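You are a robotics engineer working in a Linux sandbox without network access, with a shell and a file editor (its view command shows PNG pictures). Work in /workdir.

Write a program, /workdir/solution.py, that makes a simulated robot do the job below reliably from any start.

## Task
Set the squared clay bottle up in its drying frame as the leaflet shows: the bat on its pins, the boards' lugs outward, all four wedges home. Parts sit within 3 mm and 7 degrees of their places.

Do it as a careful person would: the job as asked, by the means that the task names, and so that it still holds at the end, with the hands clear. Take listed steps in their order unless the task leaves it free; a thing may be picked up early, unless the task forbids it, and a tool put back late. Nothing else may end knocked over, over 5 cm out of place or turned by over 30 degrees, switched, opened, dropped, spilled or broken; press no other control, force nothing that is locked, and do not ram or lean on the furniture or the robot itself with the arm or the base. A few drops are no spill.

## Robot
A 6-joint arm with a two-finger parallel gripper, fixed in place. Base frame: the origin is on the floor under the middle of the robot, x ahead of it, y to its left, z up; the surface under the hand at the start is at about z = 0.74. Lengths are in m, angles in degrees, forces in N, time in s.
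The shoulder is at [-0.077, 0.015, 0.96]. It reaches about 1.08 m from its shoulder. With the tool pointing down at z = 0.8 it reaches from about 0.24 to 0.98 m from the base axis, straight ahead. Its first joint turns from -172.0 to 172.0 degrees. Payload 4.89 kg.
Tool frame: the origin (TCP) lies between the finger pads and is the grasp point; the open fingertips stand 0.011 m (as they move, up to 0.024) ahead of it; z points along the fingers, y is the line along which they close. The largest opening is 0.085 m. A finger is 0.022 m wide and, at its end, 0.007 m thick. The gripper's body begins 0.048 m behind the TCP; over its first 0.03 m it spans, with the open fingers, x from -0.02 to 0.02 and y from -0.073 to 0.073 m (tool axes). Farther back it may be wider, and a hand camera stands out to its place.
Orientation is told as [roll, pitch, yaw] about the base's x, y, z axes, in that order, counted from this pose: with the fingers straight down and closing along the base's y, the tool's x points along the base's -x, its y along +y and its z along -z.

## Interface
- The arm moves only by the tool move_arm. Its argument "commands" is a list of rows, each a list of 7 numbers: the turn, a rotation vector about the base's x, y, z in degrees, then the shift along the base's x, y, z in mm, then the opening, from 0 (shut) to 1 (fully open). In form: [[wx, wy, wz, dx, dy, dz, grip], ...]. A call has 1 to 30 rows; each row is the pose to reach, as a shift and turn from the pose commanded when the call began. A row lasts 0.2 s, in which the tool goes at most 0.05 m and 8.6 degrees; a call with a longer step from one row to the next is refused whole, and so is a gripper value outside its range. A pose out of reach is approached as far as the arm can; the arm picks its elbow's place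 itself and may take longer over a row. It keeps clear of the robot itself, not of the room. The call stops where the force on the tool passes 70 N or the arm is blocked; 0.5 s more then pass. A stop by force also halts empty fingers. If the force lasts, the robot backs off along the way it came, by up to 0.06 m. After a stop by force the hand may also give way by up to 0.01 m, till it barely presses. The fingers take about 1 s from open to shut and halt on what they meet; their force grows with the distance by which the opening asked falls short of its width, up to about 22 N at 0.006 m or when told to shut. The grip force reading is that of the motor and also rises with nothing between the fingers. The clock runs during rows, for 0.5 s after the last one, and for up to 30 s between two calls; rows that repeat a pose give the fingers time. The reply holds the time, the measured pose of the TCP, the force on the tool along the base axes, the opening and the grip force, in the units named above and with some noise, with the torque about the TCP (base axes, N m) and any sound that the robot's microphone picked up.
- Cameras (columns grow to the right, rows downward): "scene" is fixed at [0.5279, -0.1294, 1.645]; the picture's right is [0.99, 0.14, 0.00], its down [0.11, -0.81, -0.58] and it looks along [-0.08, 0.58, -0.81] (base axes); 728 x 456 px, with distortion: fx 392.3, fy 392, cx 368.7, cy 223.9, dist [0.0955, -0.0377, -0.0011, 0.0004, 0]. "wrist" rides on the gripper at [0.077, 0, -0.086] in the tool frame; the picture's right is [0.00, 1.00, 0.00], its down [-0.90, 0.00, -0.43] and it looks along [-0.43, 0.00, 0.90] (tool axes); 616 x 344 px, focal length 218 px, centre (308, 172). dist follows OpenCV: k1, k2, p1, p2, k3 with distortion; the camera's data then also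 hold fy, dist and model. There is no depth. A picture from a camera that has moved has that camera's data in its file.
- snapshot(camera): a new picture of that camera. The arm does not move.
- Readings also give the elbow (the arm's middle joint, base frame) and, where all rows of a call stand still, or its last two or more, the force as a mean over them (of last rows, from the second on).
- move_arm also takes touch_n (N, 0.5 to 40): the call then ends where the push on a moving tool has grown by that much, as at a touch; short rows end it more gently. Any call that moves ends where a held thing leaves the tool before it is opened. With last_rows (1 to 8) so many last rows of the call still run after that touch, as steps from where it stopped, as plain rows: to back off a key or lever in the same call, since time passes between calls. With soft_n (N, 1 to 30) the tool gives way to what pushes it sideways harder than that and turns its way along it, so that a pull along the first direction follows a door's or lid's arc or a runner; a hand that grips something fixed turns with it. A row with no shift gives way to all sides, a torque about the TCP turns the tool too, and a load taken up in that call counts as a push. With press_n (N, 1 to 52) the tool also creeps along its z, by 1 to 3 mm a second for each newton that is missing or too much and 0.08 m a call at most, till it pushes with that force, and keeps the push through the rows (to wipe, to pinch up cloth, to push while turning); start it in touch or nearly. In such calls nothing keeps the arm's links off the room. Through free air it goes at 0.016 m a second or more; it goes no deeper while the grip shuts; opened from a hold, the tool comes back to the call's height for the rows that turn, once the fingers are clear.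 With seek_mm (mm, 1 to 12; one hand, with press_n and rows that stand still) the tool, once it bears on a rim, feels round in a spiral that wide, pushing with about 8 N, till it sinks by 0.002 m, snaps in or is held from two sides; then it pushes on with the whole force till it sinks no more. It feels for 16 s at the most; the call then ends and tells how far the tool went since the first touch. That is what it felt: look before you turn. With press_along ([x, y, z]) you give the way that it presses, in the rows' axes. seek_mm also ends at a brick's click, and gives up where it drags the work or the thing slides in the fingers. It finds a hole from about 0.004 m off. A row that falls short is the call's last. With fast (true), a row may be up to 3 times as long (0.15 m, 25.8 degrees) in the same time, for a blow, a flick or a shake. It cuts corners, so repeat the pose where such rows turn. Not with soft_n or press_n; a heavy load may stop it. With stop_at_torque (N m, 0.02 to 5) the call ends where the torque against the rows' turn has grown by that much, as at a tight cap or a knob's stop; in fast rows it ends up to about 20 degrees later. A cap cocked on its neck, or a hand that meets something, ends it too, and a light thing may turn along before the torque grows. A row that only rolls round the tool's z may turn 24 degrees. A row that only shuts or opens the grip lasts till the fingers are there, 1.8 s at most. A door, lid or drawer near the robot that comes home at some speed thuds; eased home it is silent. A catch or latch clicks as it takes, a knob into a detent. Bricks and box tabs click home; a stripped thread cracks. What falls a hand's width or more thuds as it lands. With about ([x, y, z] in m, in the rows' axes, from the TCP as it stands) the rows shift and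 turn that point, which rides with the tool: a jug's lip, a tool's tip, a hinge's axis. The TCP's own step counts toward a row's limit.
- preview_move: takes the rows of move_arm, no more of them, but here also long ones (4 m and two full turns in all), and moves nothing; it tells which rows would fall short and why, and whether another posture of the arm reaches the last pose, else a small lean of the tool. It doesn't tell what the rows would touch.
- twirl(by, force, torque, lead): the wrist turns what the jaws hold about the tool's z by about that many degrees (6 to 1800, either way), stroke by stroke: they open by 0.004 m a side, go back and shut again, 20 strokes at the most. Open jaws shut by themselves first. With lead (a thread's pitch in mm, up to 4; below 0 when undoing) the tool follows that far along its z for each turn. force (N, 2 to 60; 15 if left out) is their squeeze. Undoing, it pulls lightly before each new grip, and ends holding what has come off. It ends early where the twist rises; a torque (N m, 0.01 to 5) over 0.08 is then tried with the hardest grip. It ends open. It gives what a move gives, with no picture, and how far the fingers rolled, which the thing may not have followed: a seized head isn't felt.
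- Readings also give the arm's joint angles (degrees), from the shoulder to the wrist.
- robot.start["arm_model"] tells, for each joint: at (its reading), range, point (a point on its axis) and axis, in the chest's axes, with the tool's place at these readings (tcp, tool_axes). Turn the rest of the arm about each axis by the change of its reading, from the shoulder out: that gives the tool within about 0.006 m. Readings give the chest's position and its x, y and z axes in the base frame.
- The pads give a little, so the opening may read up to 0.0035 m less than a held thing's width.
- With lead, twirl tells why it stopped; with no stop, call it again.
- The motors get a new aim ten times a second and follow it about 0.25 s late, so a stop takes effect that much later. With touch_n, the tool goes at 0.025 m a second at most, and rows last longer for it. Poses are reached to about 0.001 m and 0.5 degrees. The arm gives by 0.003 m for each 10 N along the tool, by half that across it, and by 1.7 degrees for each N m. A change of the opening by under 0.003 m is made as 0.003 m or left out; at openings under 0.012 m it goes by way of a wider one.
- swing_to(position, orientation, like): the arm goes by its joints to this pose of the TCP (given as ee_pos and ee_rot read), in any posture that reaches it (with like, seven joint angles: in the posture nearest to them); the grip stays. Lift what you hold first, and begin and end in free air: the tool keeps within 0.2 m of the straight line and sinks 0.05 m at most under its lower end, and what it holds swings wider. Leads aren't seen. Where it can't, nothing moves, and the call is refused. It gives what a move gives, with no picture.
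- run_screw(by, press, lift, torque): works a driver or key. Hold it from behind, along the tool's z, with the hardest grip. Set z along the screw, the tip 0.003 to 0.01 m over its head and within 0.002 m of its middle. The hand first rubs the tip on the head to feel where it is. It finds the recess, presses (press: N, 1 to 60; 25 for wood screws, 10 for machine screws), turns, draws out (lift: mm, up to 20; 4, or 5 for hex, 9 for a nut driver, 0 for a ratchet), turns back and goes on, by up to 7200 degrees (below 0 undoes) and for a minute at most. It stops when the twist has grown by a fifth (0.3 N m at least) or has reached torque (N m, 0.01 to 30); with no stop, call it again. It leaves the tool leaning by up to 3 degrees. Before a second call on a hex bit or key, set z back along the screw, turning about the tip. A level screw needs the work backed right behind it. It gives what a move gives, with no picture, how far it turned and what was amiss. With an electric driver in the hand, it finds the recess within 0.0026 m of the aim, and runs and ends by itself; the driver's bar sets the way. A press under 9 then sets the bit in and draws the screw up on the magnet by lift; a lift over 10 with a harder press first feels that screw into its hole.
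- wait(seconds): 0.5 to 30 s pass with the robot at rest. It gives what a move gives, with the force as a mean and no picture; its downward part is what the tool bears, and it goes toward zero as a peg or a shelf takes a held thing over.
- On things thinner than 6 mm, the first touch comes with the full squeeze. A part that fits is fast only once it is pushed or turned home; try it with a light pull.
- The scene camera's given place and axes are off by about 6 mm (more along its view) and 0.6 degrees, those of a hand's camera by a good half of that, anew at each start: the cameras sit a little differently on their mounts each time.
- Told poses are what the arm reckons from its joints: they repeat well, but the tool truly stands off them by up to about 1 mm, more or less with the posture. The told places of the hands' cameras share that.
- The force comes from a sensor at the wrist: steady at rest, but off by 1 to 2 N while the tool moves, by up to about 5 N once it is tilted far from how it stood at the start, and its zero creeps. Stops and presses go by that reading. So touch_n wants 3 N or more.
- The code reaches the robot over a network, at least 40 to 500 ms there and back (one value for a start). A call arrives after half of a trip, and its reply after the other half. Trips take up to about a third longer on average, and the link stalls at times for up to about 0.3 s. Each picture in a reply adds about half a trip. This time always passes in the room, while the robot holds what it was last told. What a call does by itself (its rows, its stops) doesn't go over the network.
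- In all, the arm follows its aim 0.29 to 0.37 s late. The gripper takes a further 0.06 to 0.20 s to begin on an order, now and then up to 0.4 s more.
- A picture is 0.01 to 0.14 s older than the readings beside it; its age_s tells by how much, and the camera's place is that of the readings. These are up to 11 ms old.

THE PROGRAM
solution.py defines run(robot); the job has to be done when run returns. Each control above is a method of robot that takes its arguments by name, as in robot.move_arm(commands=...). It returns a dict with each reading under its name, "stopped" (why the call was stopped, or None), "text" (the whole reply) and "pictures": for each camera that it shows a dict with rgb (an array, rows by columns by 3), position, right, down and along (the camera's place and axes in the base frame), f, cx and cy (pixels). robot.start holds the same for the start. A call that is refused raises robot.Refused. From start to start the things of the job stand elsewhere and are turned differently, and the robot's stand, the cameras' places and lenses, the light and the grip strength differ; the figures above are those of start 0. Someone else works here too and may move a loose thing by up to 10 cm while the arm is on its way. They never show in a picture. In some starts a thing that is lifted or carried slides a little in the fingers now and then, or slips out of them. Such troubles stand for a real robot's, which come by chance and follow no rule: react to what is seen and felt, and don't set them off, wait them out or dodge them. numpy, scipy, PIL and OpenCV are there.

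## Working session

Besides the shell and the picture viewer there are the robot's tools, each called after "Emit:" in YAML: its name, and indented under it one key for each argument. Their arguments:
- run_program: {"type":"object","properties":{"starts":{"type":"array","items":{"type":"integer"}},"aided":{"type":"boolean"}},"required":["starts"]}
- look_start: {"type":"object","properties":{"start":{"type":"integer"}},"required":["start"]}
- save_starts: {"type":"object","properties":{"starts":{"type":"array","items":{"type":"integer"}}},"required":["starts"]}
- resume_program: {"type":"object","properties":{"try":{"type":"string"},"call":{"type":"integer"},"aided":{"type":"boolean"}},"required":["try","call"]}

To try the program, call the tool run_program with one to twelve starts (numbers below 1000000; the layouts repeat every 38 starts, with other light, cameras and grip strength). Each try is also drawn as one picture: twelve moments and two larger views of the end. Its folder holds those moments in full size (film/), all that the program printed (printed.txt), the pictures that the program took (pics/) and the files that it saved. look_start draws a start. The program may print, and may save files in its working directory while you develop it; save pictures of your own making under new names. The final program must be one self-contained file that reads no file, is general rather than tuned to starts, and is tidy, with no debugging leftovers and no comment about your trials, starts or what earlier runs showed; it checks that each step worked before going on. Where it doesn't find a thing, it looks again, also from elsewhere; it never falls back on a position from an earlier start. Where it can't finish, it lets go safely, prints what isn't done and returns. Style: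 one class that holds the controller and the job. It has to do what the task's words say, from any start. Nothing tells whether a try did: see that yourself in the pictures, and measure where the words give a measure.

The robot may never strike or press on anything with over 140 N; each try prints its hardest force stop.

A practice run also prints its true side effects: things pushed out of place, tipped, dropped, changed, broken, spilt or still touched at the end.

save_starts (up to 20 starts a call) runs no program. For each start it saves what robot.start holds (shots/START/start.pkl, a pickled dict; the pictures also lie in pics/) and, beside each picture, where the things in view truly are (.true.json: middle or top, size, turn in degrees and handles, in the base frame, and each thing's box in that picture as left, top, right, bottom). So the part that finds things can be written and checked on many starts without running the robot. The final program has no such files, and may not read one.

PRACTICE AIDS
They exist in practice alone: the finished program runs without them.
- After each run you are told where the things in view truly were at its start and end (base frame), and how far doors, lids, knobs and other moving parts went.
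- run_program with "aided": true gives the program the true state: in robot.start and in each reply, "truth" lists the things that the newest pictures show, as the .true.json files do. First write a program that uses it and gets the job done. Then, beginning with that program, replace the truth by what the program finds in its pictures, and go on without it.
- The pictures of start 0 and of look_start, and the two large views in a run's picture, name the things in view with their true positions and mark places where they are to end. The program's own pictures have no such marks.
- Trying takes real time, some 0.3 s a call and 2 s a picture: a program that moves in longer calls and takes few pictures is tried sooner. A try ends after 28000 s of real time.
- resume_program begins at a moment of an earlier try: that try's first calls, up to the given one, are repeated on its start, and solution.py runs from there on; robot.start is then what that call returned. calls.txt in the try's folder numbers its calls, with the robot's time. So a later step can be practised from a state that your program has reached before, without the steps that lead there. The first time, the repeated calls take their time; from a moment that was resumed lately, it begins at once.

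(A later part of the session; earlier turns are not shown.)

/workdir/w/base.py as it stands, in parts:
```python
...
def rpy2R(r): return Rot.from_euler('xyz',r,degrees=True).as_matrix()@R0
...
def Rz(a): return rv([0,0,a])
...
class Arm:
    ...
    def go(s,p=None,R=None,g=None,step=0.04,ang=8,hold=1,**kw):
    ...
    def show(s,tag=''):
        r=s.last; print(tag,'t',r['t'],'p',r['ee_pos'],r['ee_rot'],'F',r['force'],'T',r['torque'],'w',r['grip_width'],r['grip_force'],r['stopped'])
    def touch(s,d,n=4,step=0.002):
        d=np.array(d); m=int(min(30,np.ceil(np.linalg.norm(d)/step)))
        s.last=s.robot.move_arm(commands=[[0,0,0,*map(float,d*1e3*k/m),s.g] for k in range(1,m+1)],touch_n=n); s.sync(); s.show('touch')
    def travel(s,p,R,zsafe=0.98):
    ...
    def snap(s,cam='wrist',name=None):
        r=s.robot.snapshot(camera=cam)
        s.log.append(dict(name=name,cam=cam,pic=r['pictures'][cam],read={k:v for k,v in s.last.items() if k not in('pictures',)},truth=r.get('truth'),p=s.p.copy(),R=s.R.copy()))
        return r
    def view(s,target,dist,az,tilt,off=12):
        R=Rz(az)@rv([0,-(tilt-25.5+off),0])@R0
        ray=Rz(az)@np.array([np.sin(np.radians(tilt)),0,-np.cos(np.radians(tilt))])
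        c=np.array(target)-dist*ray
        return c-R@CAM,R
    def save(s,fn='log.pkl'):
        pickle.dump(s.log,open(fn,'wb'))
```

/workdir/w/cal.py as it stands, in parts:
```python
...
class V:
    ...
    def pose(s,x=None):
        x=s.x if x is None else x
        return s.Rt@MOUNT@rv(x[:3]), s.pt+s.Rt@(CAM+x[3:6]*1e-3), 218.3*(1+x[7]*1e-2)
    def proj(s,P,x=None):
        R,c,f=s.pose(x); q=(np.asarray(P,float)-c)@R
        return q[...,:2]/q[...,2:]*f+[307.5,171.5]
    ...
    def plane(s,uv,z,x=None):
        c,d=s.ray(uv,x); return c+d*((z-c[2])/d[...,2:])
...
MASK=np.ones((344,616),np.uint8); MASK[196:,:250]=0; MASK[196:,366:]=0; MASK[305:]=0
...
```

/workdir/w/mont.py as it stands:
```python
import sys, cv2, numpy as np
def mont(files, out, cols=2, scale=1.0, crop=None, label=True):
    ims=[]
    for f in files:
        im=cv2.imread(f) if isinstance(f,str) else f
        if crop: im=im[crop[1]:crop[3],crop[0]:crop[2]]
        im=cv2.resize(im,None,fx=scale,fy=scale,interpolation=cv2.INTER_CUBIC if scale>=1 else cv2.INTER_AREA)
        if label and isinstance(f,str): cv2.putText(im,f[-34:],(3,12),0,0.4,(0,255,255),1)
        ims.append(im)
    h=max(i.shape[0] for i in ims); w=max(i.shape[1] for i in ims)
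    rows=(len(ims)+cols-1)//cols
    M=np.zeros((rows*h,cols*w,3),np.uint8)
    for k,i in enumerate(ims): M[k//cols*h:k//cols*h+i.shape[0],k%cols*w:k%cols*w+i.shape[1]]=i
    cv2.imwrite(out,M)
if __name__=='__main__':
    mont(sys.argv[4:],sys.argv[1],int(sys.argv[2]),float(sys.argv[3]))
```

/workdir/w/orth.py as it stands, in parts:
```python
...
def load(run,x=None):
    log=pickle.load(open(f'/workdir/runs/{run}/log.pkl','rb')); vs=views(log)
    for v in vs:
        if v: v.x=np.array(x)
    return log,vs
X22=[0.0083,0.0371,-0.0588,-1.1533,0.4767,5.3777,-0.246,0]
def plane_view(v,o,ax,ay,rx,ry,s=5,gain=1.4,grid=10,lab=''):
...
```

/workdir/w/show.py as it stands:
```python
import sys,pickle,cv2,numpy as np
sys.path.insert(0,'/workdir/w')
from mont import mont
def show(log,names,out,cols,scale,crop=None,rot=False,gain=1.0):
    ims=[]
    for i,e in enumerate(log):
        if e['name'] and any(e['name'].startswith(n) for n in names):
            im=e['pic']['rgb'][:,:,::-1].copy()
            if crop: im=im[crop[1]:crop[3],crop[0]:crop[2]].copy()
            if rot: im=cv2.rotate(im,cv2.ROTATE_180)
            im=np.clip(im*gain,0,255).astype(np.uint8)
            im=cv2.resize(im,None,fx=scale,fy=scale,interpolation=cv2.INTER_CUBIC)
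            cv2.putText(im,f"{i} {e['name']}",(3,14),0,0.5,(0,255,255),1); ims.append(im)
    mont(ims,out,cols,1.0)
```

View /workdir/w/m1.png

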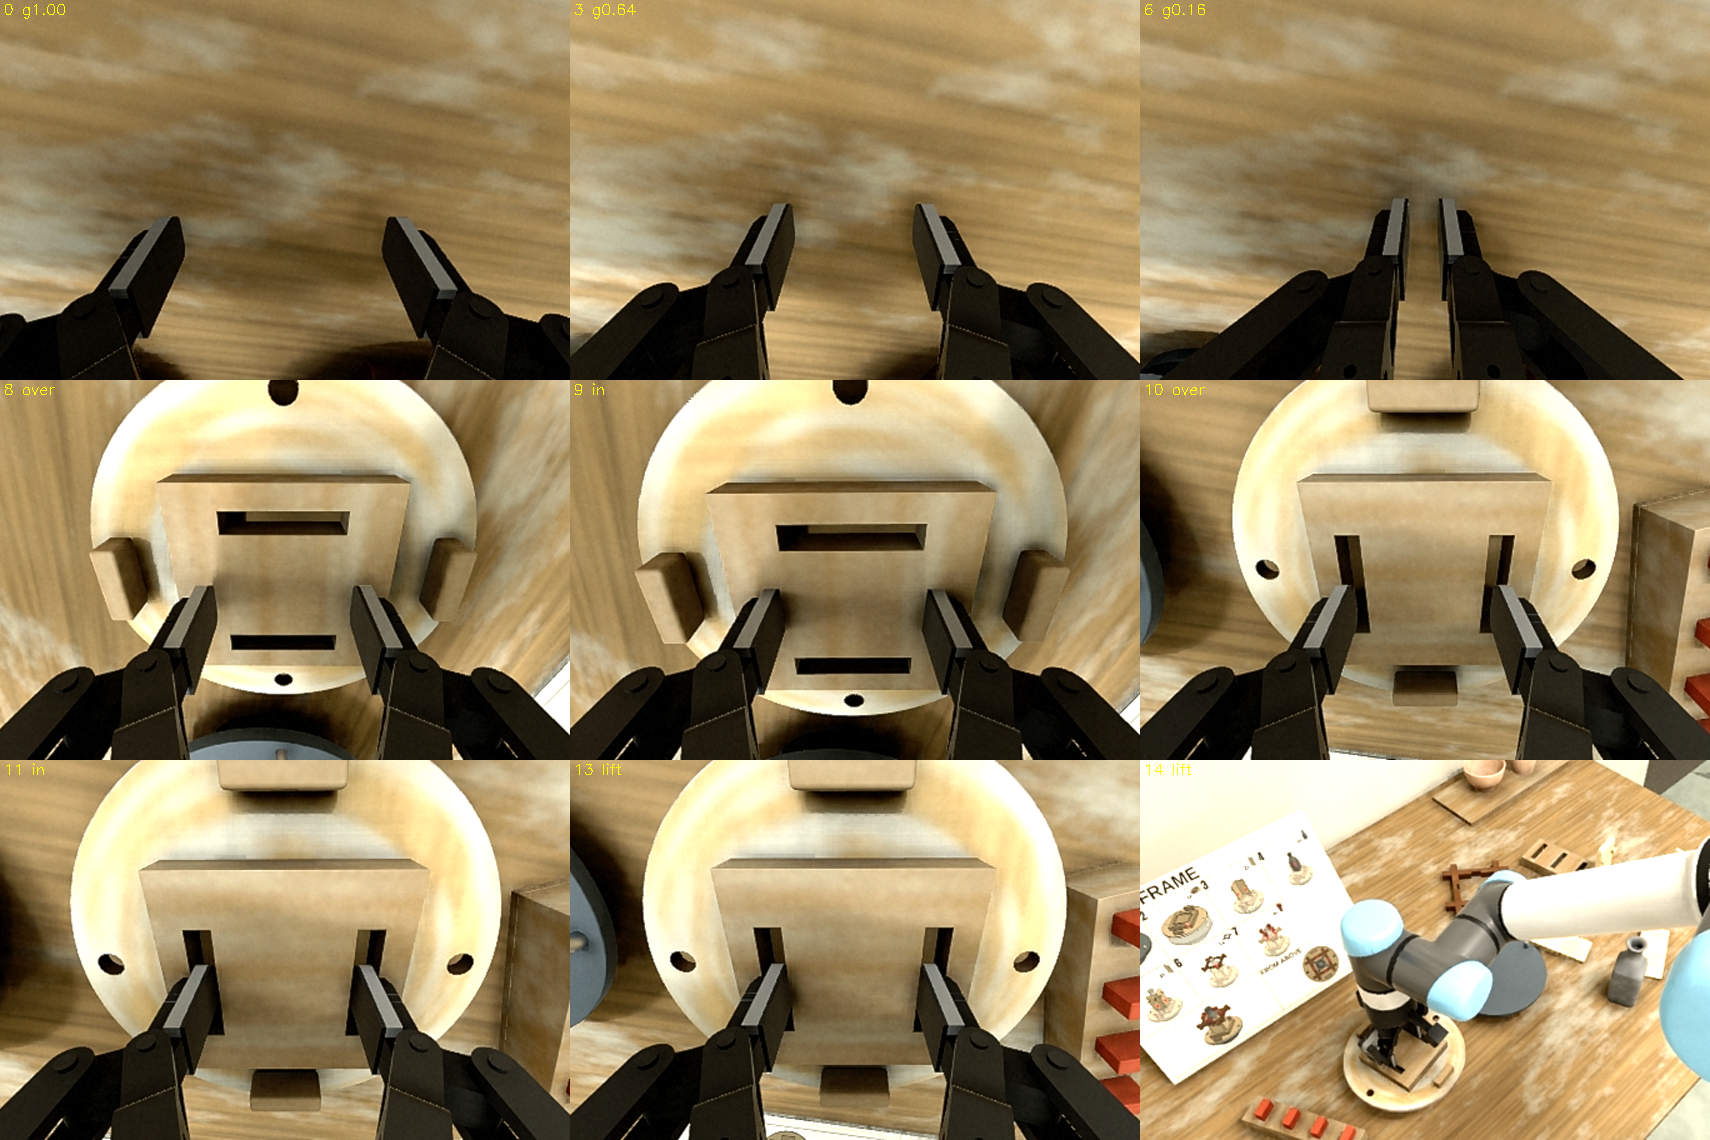

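View /workdir/runs/006_start22/film.png

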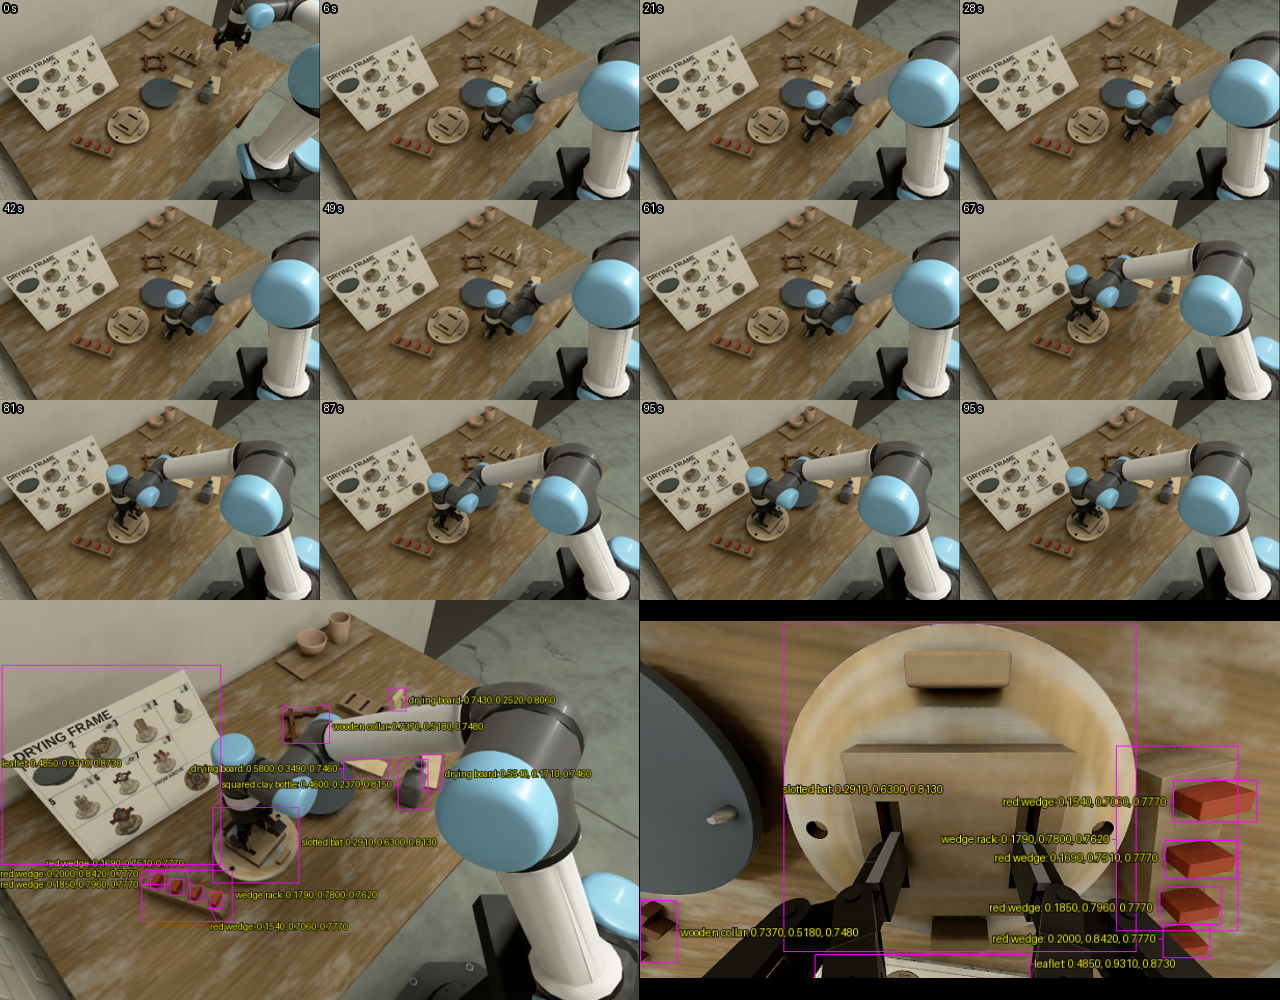

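```bash
cd /workdir; cat > w/meas.py <<'E'
import sys; sys.path.insert(0,'/workdir/w')
from orth import *
from scipy.ndimage import gaussian_filter1d
def loop(P): P=np.array(P,float); return [np.array([P[i],P[(i+1)%len(P)]]) for i in range(len(P))]
def rect(x0,x1,y0,y1,z): return loop([[x0,y0,z],[x1,y0,z],[x1,y1,z],[x0,y1,z]])
def circ(r,z,x=0,y=0,n=48): a=np.arange(n)*2*np.pi/n; r=r*(1+(np.pi/n)**2/3); return loop(np.c_[x+r*np.cos(a),y+r*np.sin(a),np.full(n,z)])
def measure(vs,build,p0,pose,free,rs=(5,3,2,1.5,1.5),draw=None,vis=None):
    names=list(p0); p=dict(p0); p.update(X=pose[0]*1e3,Y=pose[1]*1e3,Z=pose[2]*1e3,yaw=pose[3])
    def world(p):
        return (np.array(build(p))@Rz(p['yaw']).T+[p['X'],p['Y'],p['Z']])*1e-3
    for r in rs:
        S=world(p); obs=[]
        for v in vs:
            uv=v.proj(S); L=np.linalg.norm(uv[:,1]-uv[:,0],axis=1)
            idx=np.concatenate([np.full(max(1,int(l/3)),i) for i,l in enumerate(L)]); t=np.concatenate([(np.arange(max(1,int(l/3)))+.5)/max(1,int(l/3)) for l in L])
            P=S[idx,0]+(S[idx,1]-S[idx,0])*t[:,None]; u=v.proj(P); tt=(uv[idx,1]-uv[idx,0])/L[idx,None]; n=tt[:,::-1]*[1,-1]
            ok=(u[:,0]>4)&(u[:,0]<611)&(u[:,1]>4)&(u[:,1]<340); ok[ok]&=MASK[u[ok,1].astype(int),u[ok,0].astype(int)]>0
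            if vis: ok&=vis(p,idx,(v.pose()[1]*1e3-[p['X'],p['Y'],p['Z']])@Rz(p['yaw']))
            idx,t,u,n,tt=idx[ok],t[ok],u[ok],n[ok],tt[ok]
            if len(u)==0: continue
            s=np.arange(-r-2,r+2.01,0.25)
            im=v.rgb.astype(np.float32)
            prof=sum(cv2.remap(im,*(u[:,None]+s[:,None]*n[:,None]+k*tt[:,None]).astype(np.float32).transpose(2,0,1),cv2.INTER_CUBIC) for k in (-1,0,1))/3
            g=np.linalg.norm(gaussian_filter1d(prof,2.4,axis=1,order=1),axis=2)*4
            gw=g*np.exp(-.5*(s/r)**2); pk=(g[:,1:-1]>g[:,:-2])&(g[:,1:-1]>=g[:,2:])&(abs(s[1:-1])<=r)
            k=np.argmax(gw[:,1:-1]*pk,1)+1; i=np.arange(len(k)); a,b,c=g[i,k-1],g[i,k],g[i,k+1]
            d=s[k]+0.25*0.5*(a-c)/(a-2*b+c-1e-9); ok=pk.any(1)&(b>4)
            obs.append((v,idx[ok],t[ok],(u+d[:,None]*n)[ok],n[ok],np.minimum(1,b[ok]/12)))
        def f(x):
            S=world({**p,**dict(zip(free,x))})
            return np.concatenate([((v.proj(S[i,0]+(S[i,1]-S[i,0])*t[:,None])-u)*n).sum(1)*w for v,i,t,u,n,w in obs]+[(x-[p[k] for k in free])*0.05])
        o=least_squares(f,np.array([p[k] for k in free],float),loss='cauchy',f_scale=r/5,diff_step=1e-6); p.update(zip(free,o.x))
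    print({k:round(float(p[k]),2) for k in free},'n',len(o.fun),'med',np.median(abs(o.fun)).round(3))
    if draw:
        ims=[]
        for v,i,t,u,n,w in obs:
            uv=v.proj(world(p)); lo=np.maximum(uv.min((0,1))-10,0).astype(int); hi=np.minimum(uv.max((0,1))+10,[616,344]).astype(int); sc=520/max(hi-lo)
            im=cv2.resize(np.clip(v.rgb[lo[1]:hi[1],lo[0]:hi[0],::-1]*1.4,0,255).astype(np.uint8),None,fx=sc,fy=sc,interpolation=cv2.INTER_CUBIC)
            for a,b in (uv-lo+.5)*sc-.5: cv2.line(im,tuple((a*16).astype(int)),tuple((b*16).astype(int)),(0,255,0),1,cv2.LINE_AA,4)
            ims.append(im)
        draw+=ims
    return p
if __name__=='__main__':
    log,vs=load('005_start22',X22); D=[np.zeros((9,9,3),np.uint8)]
    P=['X','Y','Z','yaw']
    bat=lambda p:rect(-p['a'],p['a'],-p['a2'],p['a2'],0)+rect(p['s0'],p['s1'],-p['sl'],p['sl'],0)+rect(-p['s1'],-p['s0'],-p['sl'],p['sl'],0)+circ(p['r'],p['zd'])+circ(p['rh'],p['zh'],p['xh'],n=12)+circ(p['rh'],p['zh'],-p['xh'],n=12)+rect(-p['hx'],p['hx'],p['h0'],p['h1'],p['hz'])+rect(-p['hx'],p['hx'],-p['h1'],-p['h0'],p['hz'])
    p0=dict(a=50.5,a2=50.5,s0=28.5,s1=39.3,sl=27.6,r=100,zd=-18,rh=5.8,zh=-18,xh=85,hx=20,h0=76,h1=88,hz=0)
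    measure(vs[4:11],bat,p0,(0.291,0.631,0.797,-34),P+list(p0),draw=D); del D[3:]
    def col(p):
        i,o,h,n,d=[p[k] for k in ('i','o','h','n','d')]
        q=[[i,-i],[i,-n],[d,-n],[d,n],[i,n]]; w=[[o,-i],[o,i],[h,i],[h,o],[o,o],[o,h],[i,h],[i,o]][1:]+[]
        rot=lambda q:np.concatenate([np.c_[q,np.zeros(len(q))]@Rz(90*k).T for k in range(4)])
        return loop(rot(q))+loop(rot(w))
    p0=dict(i=39.5,o=53.5,h=74,n=10.2,d=45)
    measure(vs[18:21],col,p0,(0.737,0.518,0.756,-83),P+list(p0),draw=D); del D[4:]
    rack=lambda p:rect(-p['a'],p['a'],-p['b'],p['b'],0)+sum([rect(-p['sl'],p['sl'],y*p['pitch']+p['y0']-p['sw'],y*p['pitch']+p['y0']+p['sw'],0) for y in (-.5,.5,1.5)],[])
    p0=dict(a=38,b=100,sl=27.6,sw=5.4,pitch=52,y0=0)
    measure(vs[21:23],rack,p0,(0.79,0.319,0.766,-35),P+list(p0),draw=D,rs=(9,6,3,2,1.5))
    heads=lambda p:sum([rect(-p['a'],p['a'],y*p['pitch']-p['b'],y*p['pitch']+p['b'],0) for y in (-1.5,-.5,.5,1.5)],[])
    p0=dict(a=14,b=6.5,pitch=48)
    measure(vs[11:15],heads,p0,(0.177,0.774,0.804,-19),P+list(p0),draw=D,rs=(3,2,1.5)); del D[8:]
    for v,uv in ((vs[15],[[196,67],[402,104]]),(vs[16],[[189,91],[401,121]]),(vs[17],[[255,47],[256,202]])):
        print([np.round(v.plane(uv,z)[:,:2],4).tolist() for z in (0.79,0.80,0.81)])
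    mont(D[1:],'/workdir/w/m1.png',4,0.85)
E
python3 w/meas.py
```

```text
dp [ 1.0004 -0.0886  0.4237] [0.1605 0.1791 0.1532]
{'X': 290.46, 'Y': 630.62, 'Z': 796.58, 'yaw': -33.95, 'a': 51.04, 'a2': 50.93, 's0': 28.43, 's1': 39.27, 'sl': 27.71, 'r': 99.84, 'zd': -18.54, 'rh': 6.15, 'zh': -17.82, 'xh': 84.97, 'hx': 19.94, 'h0': 76.24, 'h1': 87.8, 'hz': -0.88} n 3811 med 0.155
{'X': 737.16, 'Y': 517.7, 'Z': 755.32, 'yaw': -82.87, 'i': 39.73, 'o': 53.42, 'h': 73.8, 'n': 10.59, 'd': 45.15} n 1484 med 0.192
{'X': 789.99, 'Y': 318.67, 'Z': 765.19, 'yaw': -35.42, 'a': 37.98, 'b': 100.03, 'sl': 28.01, 'sw': 5.79, 'pitch': 52.11, 'y0': 0.02} n 723 med 0.085
{'X': 177.16, 'Y': 773.56, 'Z': 803.07, 'yaw': -18.87, 'a': 13.95, 'b': 6.32, 'pitch': 47.93} n 547 med 0.186
[[[0.5434, 0.4169], [0.4174, 0.5421]], [[0.5413, 0.4223], [0.4218, 0.541]], [[0.5392, 0.4276], [0.4262, 0.5399]]]
[[[0.5455, 0.4232], [0.4201, 0.547]], [[0.5369, 0.4215], [0.4198, 0.5371]], [[0.5283, 0.4197], [0.4195, 0.5271]]]
[[[0.4224, 0.5373], [0.5462, 0.4158]], [[0.4209, 0.541], [0.5363, 0.4277]], [[0.4194, 0.5447], [0.5265, 0.4396]]]
```

View /workdir/w/m1.png

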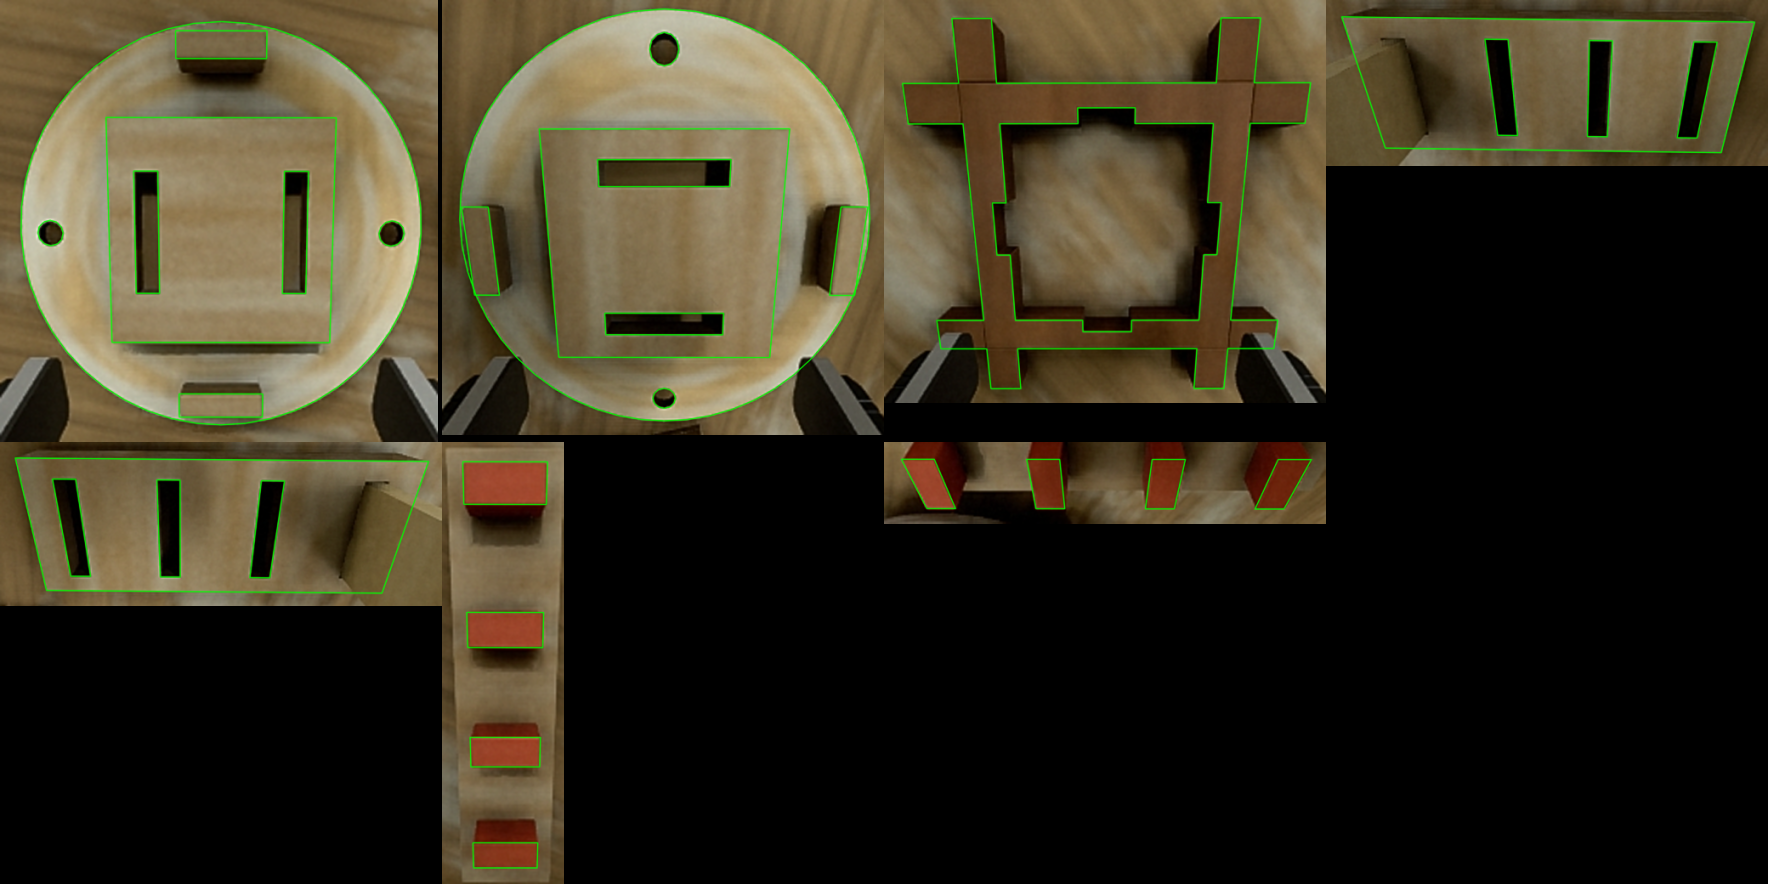

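```bash
cd /workdir; cat w/base.py > solution.py; cat >> solution.py <<'E'
def run(robot):
    a=Arm(robot)
    def shoot(name,t,d,az,tilt,off=12):
        p,R=a.view(t,d,az,tilt,off)
        if a.travel(p,R): a.snap(name=name)
    shoot('wheel',[0.482,0.481,0.77],0.28,45,68,20)
    shoot('wheel',[0.482,0.481,0.78],0.2,45,30,5)
    shoot('wheel',[0.482,0.481,0.78],0.2,135,20,5)
    shoot('stand',[0.29,0.63,0.76],0.28,60,72,22)
    # wedge, by its ends
    R=rpy2R([0,0,71]); p=np.array([0.1538,0.7056,0.815])
    a.go(g=0.5); a.travel(p+[0,0,0.03],R,0.9); a.go(p,R); a.go(g=0.2); a.show('wedge'); a.snap(name='wedge')
    a.go(p+[0,0,0.05],step=0.01); a.show('wedge'); a.snap(name='wedge')
    a.travel([0.1,0.55,0.85],rpy2R([0,0,71]),0.87); a.snap(name='wedge')
    a.travel(p+[0,0,0.05],R,0.87); a.touch([0,0,-0.055]); a.go(g=0.4); a.go(p+[0,0,0.05])
    R=rpy2R([0,0,-19]); a.go(R=R); a.go(p); a.go(g=0.0); a.show('wedge'); a.snap(name='wedge')
    a.go(p+[0,0,0.05],step=0.01); a.show('wedge'); a.snap(name='wedge')
    a.travel([0.1,0.55,0.85],R,0.87); a.snap(name='wedge')
    c=np.array([-0.2063,0.4809,1.6847]); al=np.array([0.5887,-0.0069,-0.8083]); dn=np.array([-0.8083,0.0095,-0.5887]); rt=np.cross(dn,al)
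    P=c+0.42*al+0.05*dn
    a.travel([0.1,0.5,1.2],rpy2R([0,0,0]))
    a.go(P,np.c_[np.cross(rt,dn),rt,dn]); a.show(); a.snap('scene','hand')
    a.go(P,np.c_[-rt,np.cross(dn,-rt),dn]); a.show(); a.snap('scene','hand')
    a.go([0.1,0.5,1.2],rpy2R([0,0,0]))
    a.travel(p+[0,0,0.05],R,0.87); a.touch([0,0,-0.055]); a.go(g=0.4); a.go(p+[0,0,0.05],g=0.4)
    # board in the rack, by its edges
    R=rpy2R([0,0,55]); p=np.array([0.7448,0.2551,0.864+0.005])
    a.travel(p+[0,0,0.04],R); a.go(g=0.8); a.snap(name='board'); a.go(p); a.go(g=0.5); a.show('board'); a.snap(name='board')
    a.go(p+[0,0,0.05],step=0.01); a.show('board'); a.snap(name='board')
    a.travel([0.1,0.5,1.2],rpy2R([0,0,0]),1.05); a.snap(name='board')
    P=c+0.42*al+0.0*dn
    a.go(P,np.c_[np.cross(rt,dn),rt,dn]); a.show(); a.snap('scene','hand')
    a.go(P,np.c_[-rt,np.cross(dn,-rt),dn]); a.show(); a.snap('scene','hand')
    a.save()
E
```

```text
(no output)
```

Emit:
run_program:
  starts: [22]
  aided: true

```text
start 22: the program ran to its end; ended at 120 s after 76 calls; force stops 0; side effects: df board is still touched; picture: runs/007_start22/film.png
truly, at the start (base frame, m): slotted bat middle [0.291, 0.631, 0.783], turned -34.0 degrees; squared clay bottle middle [0.46, 0.237, 0.815], turned -112.0 degrees; wooden collar middle [0.737, 0.518, 0.748], turned -83.0 degrees; drying board middle [0.743, 0.252, 0.806], turned -35.0 degrees; drying board middle [0.58, 0.349, 0.746], turned 157.0 degrees; drying board middle [0.554, 0.171, 0.746], turned 74.0 degrees; drying board middle [0.722, 0.093, 0.798], turned 46.0 degrees; red wedge middle [0.154, 0.706, 0.777], turned -19.0 degrees; red wedge middle [0.169, 0.751, 0.777], turned -19.0 degrees; red wedge middle [0.185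, 0.796, 0.777], turned -19.0 degrees; red wedge middle [0.2, 0.842, 0.777], turned -19.0 degrees; board rack middle [0.79, 0.319, 0.753], turned -35.0 degrees
truly, at the end (base frame, m): slotted bat middle [0.291, 0.631, 0.783], turned -34.0 degrees; squared clay bottle middle [0.46, 0.237, 0.815], turned -112.0 degrees; drying board middle [-0.009, 0.482, 1.305], turned 113.0 degrees; drying board middle [0.58, 0.349, 0.746], turned 157.0 degrees; drying board middle [0.554, 0.171, 0.746], turned 74.0 degrees; drying board middle [0.722, 0.093, 0.798], turned 46.0 degrees; red wedge middle [0.059, 0.638, 0.746], turned 36.0 degrees; red wedge middle [0.169, 0.751, 0.777], turned -19.0 degrees; red wedge middle [0.185, 0.796, 0.777], turned -19.0 degrees; red wedge middle [0.2, 0.842, 0.777], turned -19.0 degrees
wedge t 32.2 p [0.1536, 0.7055, 0.8151] [-0.1, -0.1, 70.9] F [-0.7, 0.0, 0.5] T [0.01, -0.08, 0.04] w 0.0281 22.3 None
wedge t 34.6 p [0.1537, 0.7053, 0.865] [-0.1, 0.0, 70.9] F [-0.2, 0.2, -0.6] T [-0.02, -0.04, -0.01] w 0.0281 22.6 None
touch t 49.1 p [0.1534, 0.7057, 0.815] [-0.1, -0.1, 70.9] F [0.3, -0.2, 0.0] T [0.03, 0.03, 0.03] w 0.0281 22.4 stopped in row 28: the force on the tool changed by as much as was asked; the commanded pose now lies on the row's line, as far along as the tool got
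wedge t 58.4 p [0.1541, 0.7057, 0.815] [0.1, 0.2, -19.0] F [0.5, -0.3, 0.4] T [0.05, 0.06, 0.04] w 0.0127 23.0 None
wedge t 60.8 p [0.1541, 0.7053, 0.865] [0.1, 0.2, -19.0] F [-0.3, -0.1, -0.2] T [0.02, -0.04, 0.0] w 0.0127 23.0 None
 t 72.8 p [0.0605, 0.4914, 1.2464] [27.0, -16.5, 62.5] F [-0.8, -1.6, -1.4] T [0.29, -0.07, -0.12] w 0.0127 22.3 None
 t 74.1 p [0.0606, 0.4913, 1.2463] [27.0, -16.4, 62.5] F [-0.6, -1.5, -1.0] T [0.26, -0.08, -0.11] w 0.0127 23.0 None
touch t 85.6 p [0.1141, 0.6972, 0.8567] [27.0, -16.8, 44.2] F [-1.2, -1.5, -1.2] T [0.29, -0.15, -0.1] w 0.0127 22.4 None
board t 100.9 p [0.7447, 0.2545, 0.869] [-0.2, 0.0, 55.0] F [-0.4, 0.2, 0.8] T [-0.02, -0.06, 0.01] w 0.0541 22.6 None
board t 103.3 p [0.7452, 0.2544, 0.9181] [-0.2, 0.0, 54.9] F [-0.6, 0.0, -0.9] T [0.0, -0.1, 0.01] w 0.0541 22.6 None
 t 117.4 p [0.0408, 0.4776, 1.3445] [0.0, -54.0, 178.9] F [0.6, -2.6, -0.6] T [0.27, -0.01, -0.33] w 0.0541 22.6 None
 t 119.8 p [0.0398, 0.479, 1.3446] [-38.6, -40.3, -130.0] F [0.8, -2.2, -1.0] T [0.28, 0.08, -0.29] w 0.0541 23.1 None
```

```bash
cd /workdir; python3 - <<'E'
import sys; sys.path.insert(0,'/workdir/w')
from show import *
log=pickle.load(open('/workdir/runs/007_start22/log.pkl','rb'))
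show(log,['wheel','stand','wedge','board'],'/workdir/w/m1.png',5,1.3,(168,20,448,300),False,1.6)
show(log,['hand'],'/workdir/w/m2.png',4,1.3,(200,0,540,400),False,1.7)
E
```

```text
(no output)
```

View /workdir/w/m1.png

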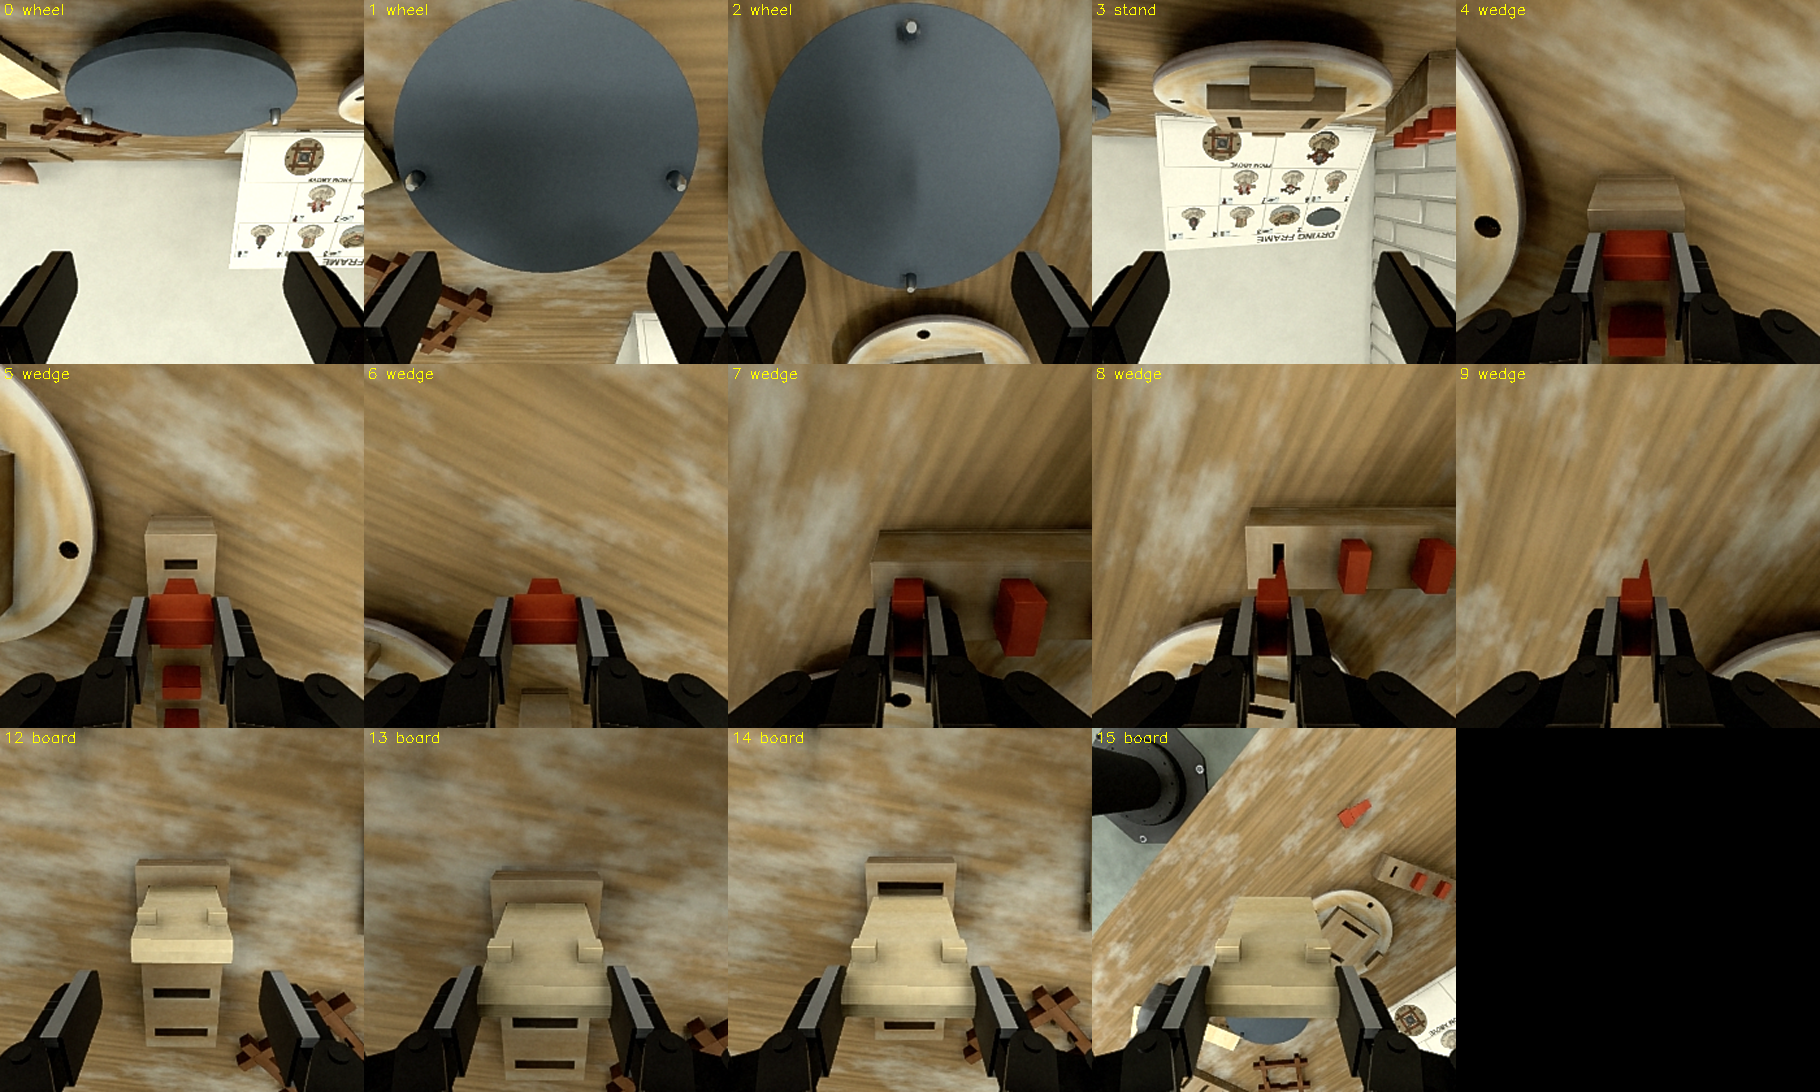

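View /workdir/w/m2.png

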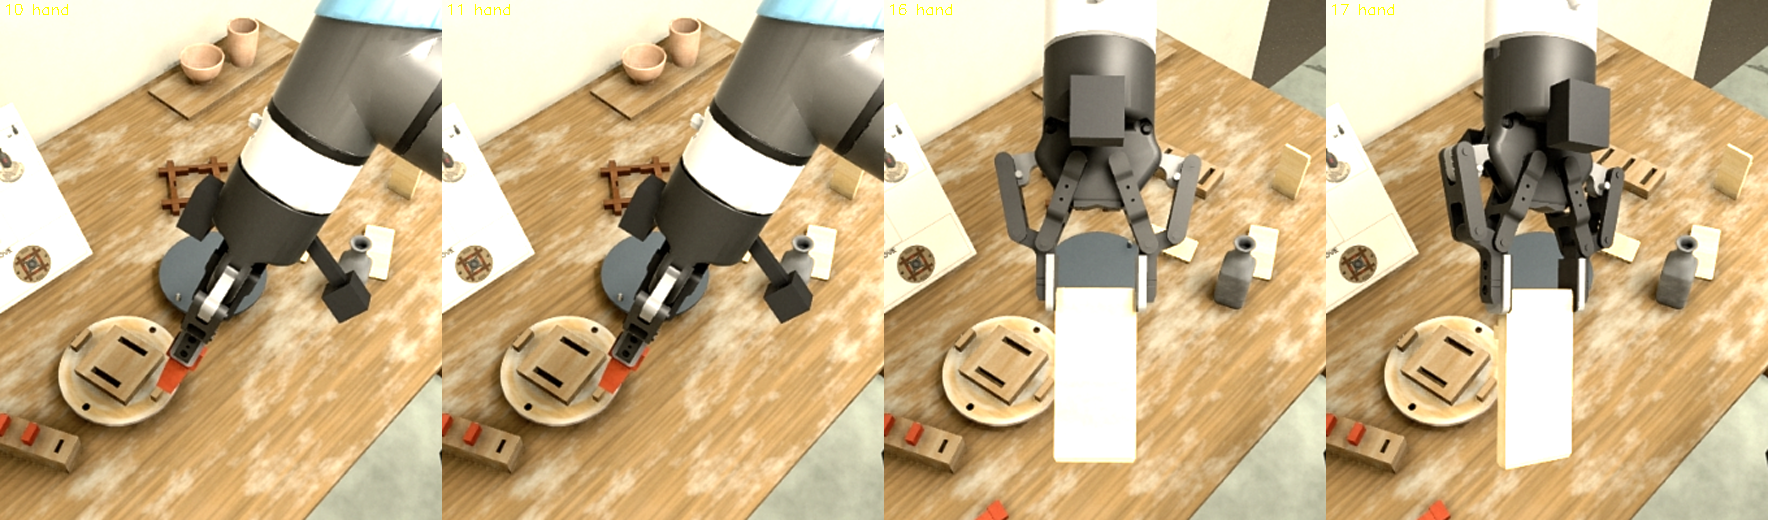

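```bash
cd /workdir; python3 - <<'E'
import sys; sys.path.insert(0,'/workdir/w')
from meas import *
log,vs=load('007_start22',X22)
v=vs[6]; ex,ey,ez=v.Rt.T
ims=[plane_view(v,v.pt+ex*0.0063,ey,-ez,(-30,30),(-75,15),7,1.8,5,'head face'),plane_view(v,v.pt-ex*0.0048,ey,-ez,(-30,30),(-75,15),7,1.8,5,'tip plane')]
v=vs[9]; ex,ey,ez=v.Rt.T
ims+=[plane_view(v,v.pt+ex*0.014,ey,-ez,(-20,20),(-75,15),7,1.8,5,'x14'),plane_view(v,v.pt+ex*0.008,ey,-ez,(-20,20),(-75,15),7,1.8,5,'x8')]
cv2.imwrite('/workdir/w/m1.png',np.hstack(ims))
class S:
    def __init__(s,p): s.p=p; s.rgb=p['rgb']
    def proj(s,P):
        p=s.p; R=np.c_[p['right'],p['down'],p['along']]
        K=np.array([[p['f'],0,p['cx']],[0,p['fy'],p['cy']],[0,0,1]])
        return cv2.projectPoints(((P-p['position'])@R).reshape(-1,3),np.zeros(3),np.zeros(3),K,p['dist'])[0].reshape(P.shape[:-1]+(2,))
ims=[]
for i in (16,10):
    e=log[i]; R=rpy2R(e['read']['ee_rot']); ex,ey,ez=R.T
    ims.append(plane_view(S(e['pic']),np.array(e['read']['ee_pos']),ey if i==16 else ex,-ez,(-100,110),(-125,200),2.6,1.7,10))
ex,ey,ez=Rz(-45).T
ims.append(np.pad(np.vstack([plane_view(vs[0],[0.4814,0.4808,0.74],ex,ez,(60,110),(20,70),8,2,5),plane_view(vs[0],np.array([0.4814,0.4808,0.74])-0.097*ey,ex,ez,(-25,25),(0,50),8,2.5,5)]),((0,45),(0,0),(0,0))))
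cv2.imwrite('/workdir/w/m2.png',np.hstack(ims))
log2,vs2=load('005_start22',X22)
wheel=lambda p:circ(p['r'],0)+circ(p['rp'],p['hp'],p['xp'],n=8)+circ(p['rp'],p['hp'],-p['xp'],n=8)
p0=dict(r=95,rp=2.8,hp=16,xp=85)
measure(vs[1:3]+vs2[15:18],wheel,p0,(0.4814,0.4808,0.78,-45),['X','Y','Z','yaw']+list(p0),rs=(10,5,3,2,1.5))
E
```

```text
dp [0.9638 0.041  0.4099] [0.1581 0.178  0.1465]Traceback (most recent call last):
  File "<stdin>", line 21, in <module>
    return _nx.concatenate(arrs, 1, dtype=dtype, casting=casting)
           ~~~~~~~~~~~~~~~^^^^^^^^^^^^^^^^^^^^^^^^^^^^^^^^^^^^^^^
ValueError: all the input array dimensions except for the concatenation axis must match exactly, but along dimension 0, the array at index 0 has size 846 and the array at index 2 has size 845
```

View /workdir/w/m1.png

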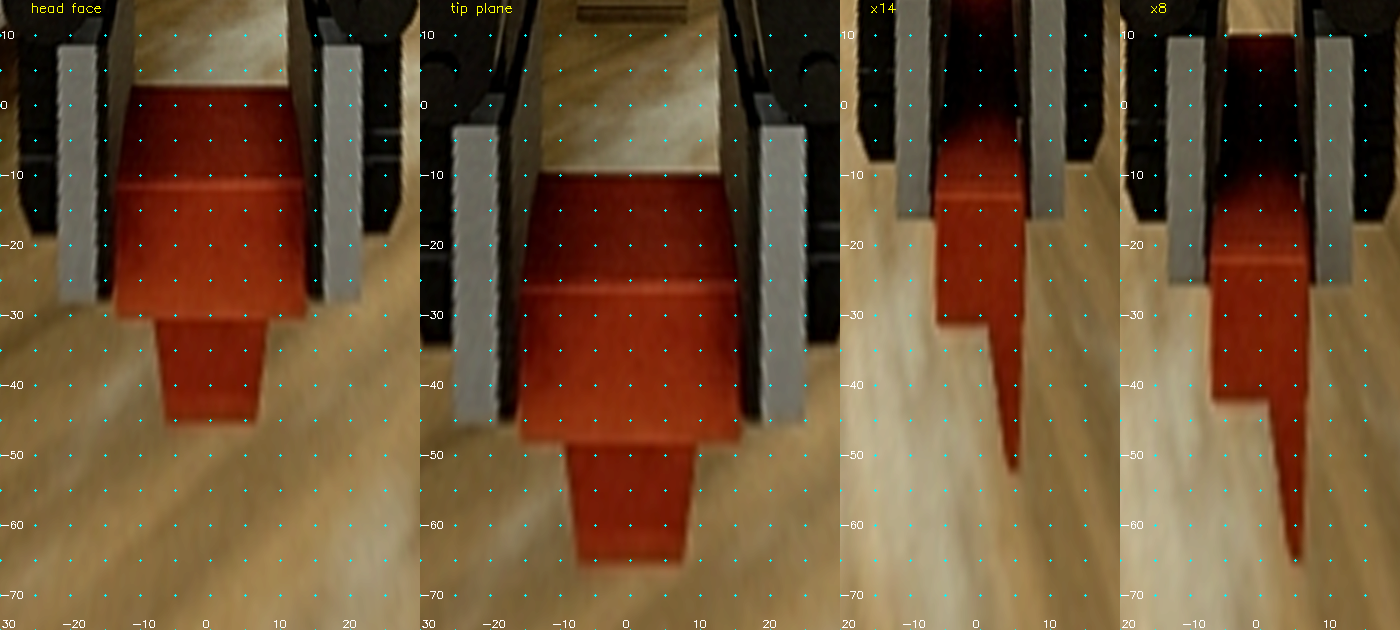

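View /workdir/w/m2.png

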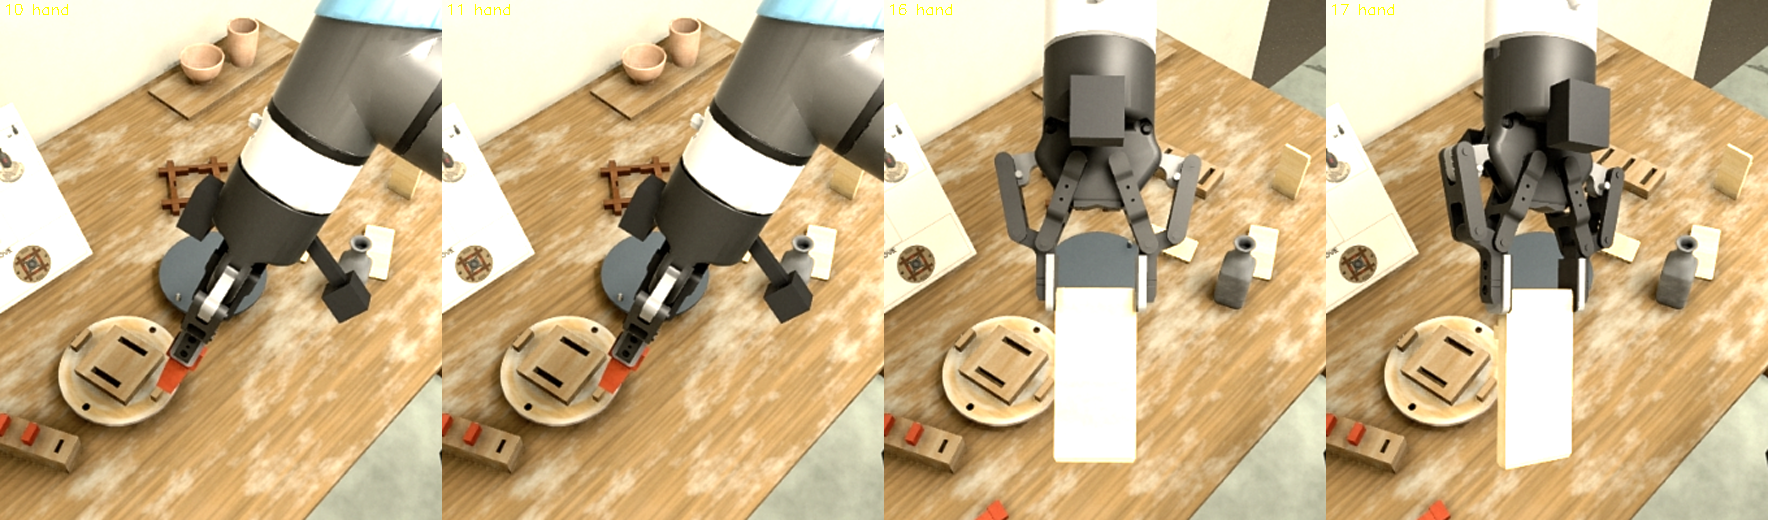

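```bash
cd /workdir; python3 - <<'E'
import sys; sys.path.insert(0,'/workdir/w')
from meas import *
log,vs=load('007_start22',X22)
class S:
    def __init__(s,p): s.p=p; s.rgb=p['rgb']
    def proj(s,P):
        p=s.p; R=np.c_[p['right'],p['down'],p['along']]
        K=np.array([[p['f'],0,p['cx']],[0,p['fy'],p['cy']],[0,0,1]])
        return cv2.projectPoints(((P-p['position'])@R).reshape(-1,3),np.zeros(3),np.zeros(3),K,p['dist'])[0].reshape(P.shape[:-1]+(2,))
ims=[]
for i in (16,10):
    e=log[i]; R=rpy2R(e['read']['ee_rot']); ex,ey,ez=R.T
    ims.append(plane_view(S(e['pic']),np.array(e['read']['ee_pos']),ey if i==16 else ex,-ez,(-100,110),(-125,200),2.6,1.7,10))
ex,ey,ez=Rz(-45).T
ims.append(np.vstack([plane_view(vs[0],[0.4814,0.4808,0.74],ex,ez,(60,110),(20,70),8,2,5),plane_view(vs[0],np.array([0.4814,0.4808,0.74])-0.097*ey,ex,ez,(-25,25),(0,50),8,2.5,5)]))
cv2.imwrite('/workdir/w/m2.png',np.hstack([np.pad(i,((0,850-i.shape[0]),(0,0),(0,0))) for i in ims]))
log2,vs2=load('005_start22',X22)
wheel=lambda p:circ(p['r'],0)+circ(p['rp'],p['hp'],p['xp'],n=8)+circ(p['rp'],p['hp'],-p['xp'],n=8)
p0=dict(r=95,rp=2.8,hp=16,xp=85)
measure(vs[1:3]+vs2[15:18],wheel,p0,(0.4814,0.4808,0.78,-45),['X','Y','Z','yaw']+list(p0),rs=(10,5,3,2,1.5))
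E
```

```text
dp [0.9638 0.041  0.4099] [0.1581 0.178  0.1465]
dp [ 1.0004 -0.0886  0.4237] [0.1605 0.1791 0.1532]
{'X': 480.74, 'Y': 480.48, 'Z': 784.28, 'yaw': -45.0, 'r': 97.59, 'rp': 2.58, 'hp': 14.53, 'xp': 84.98} n 958 med 0.159
```

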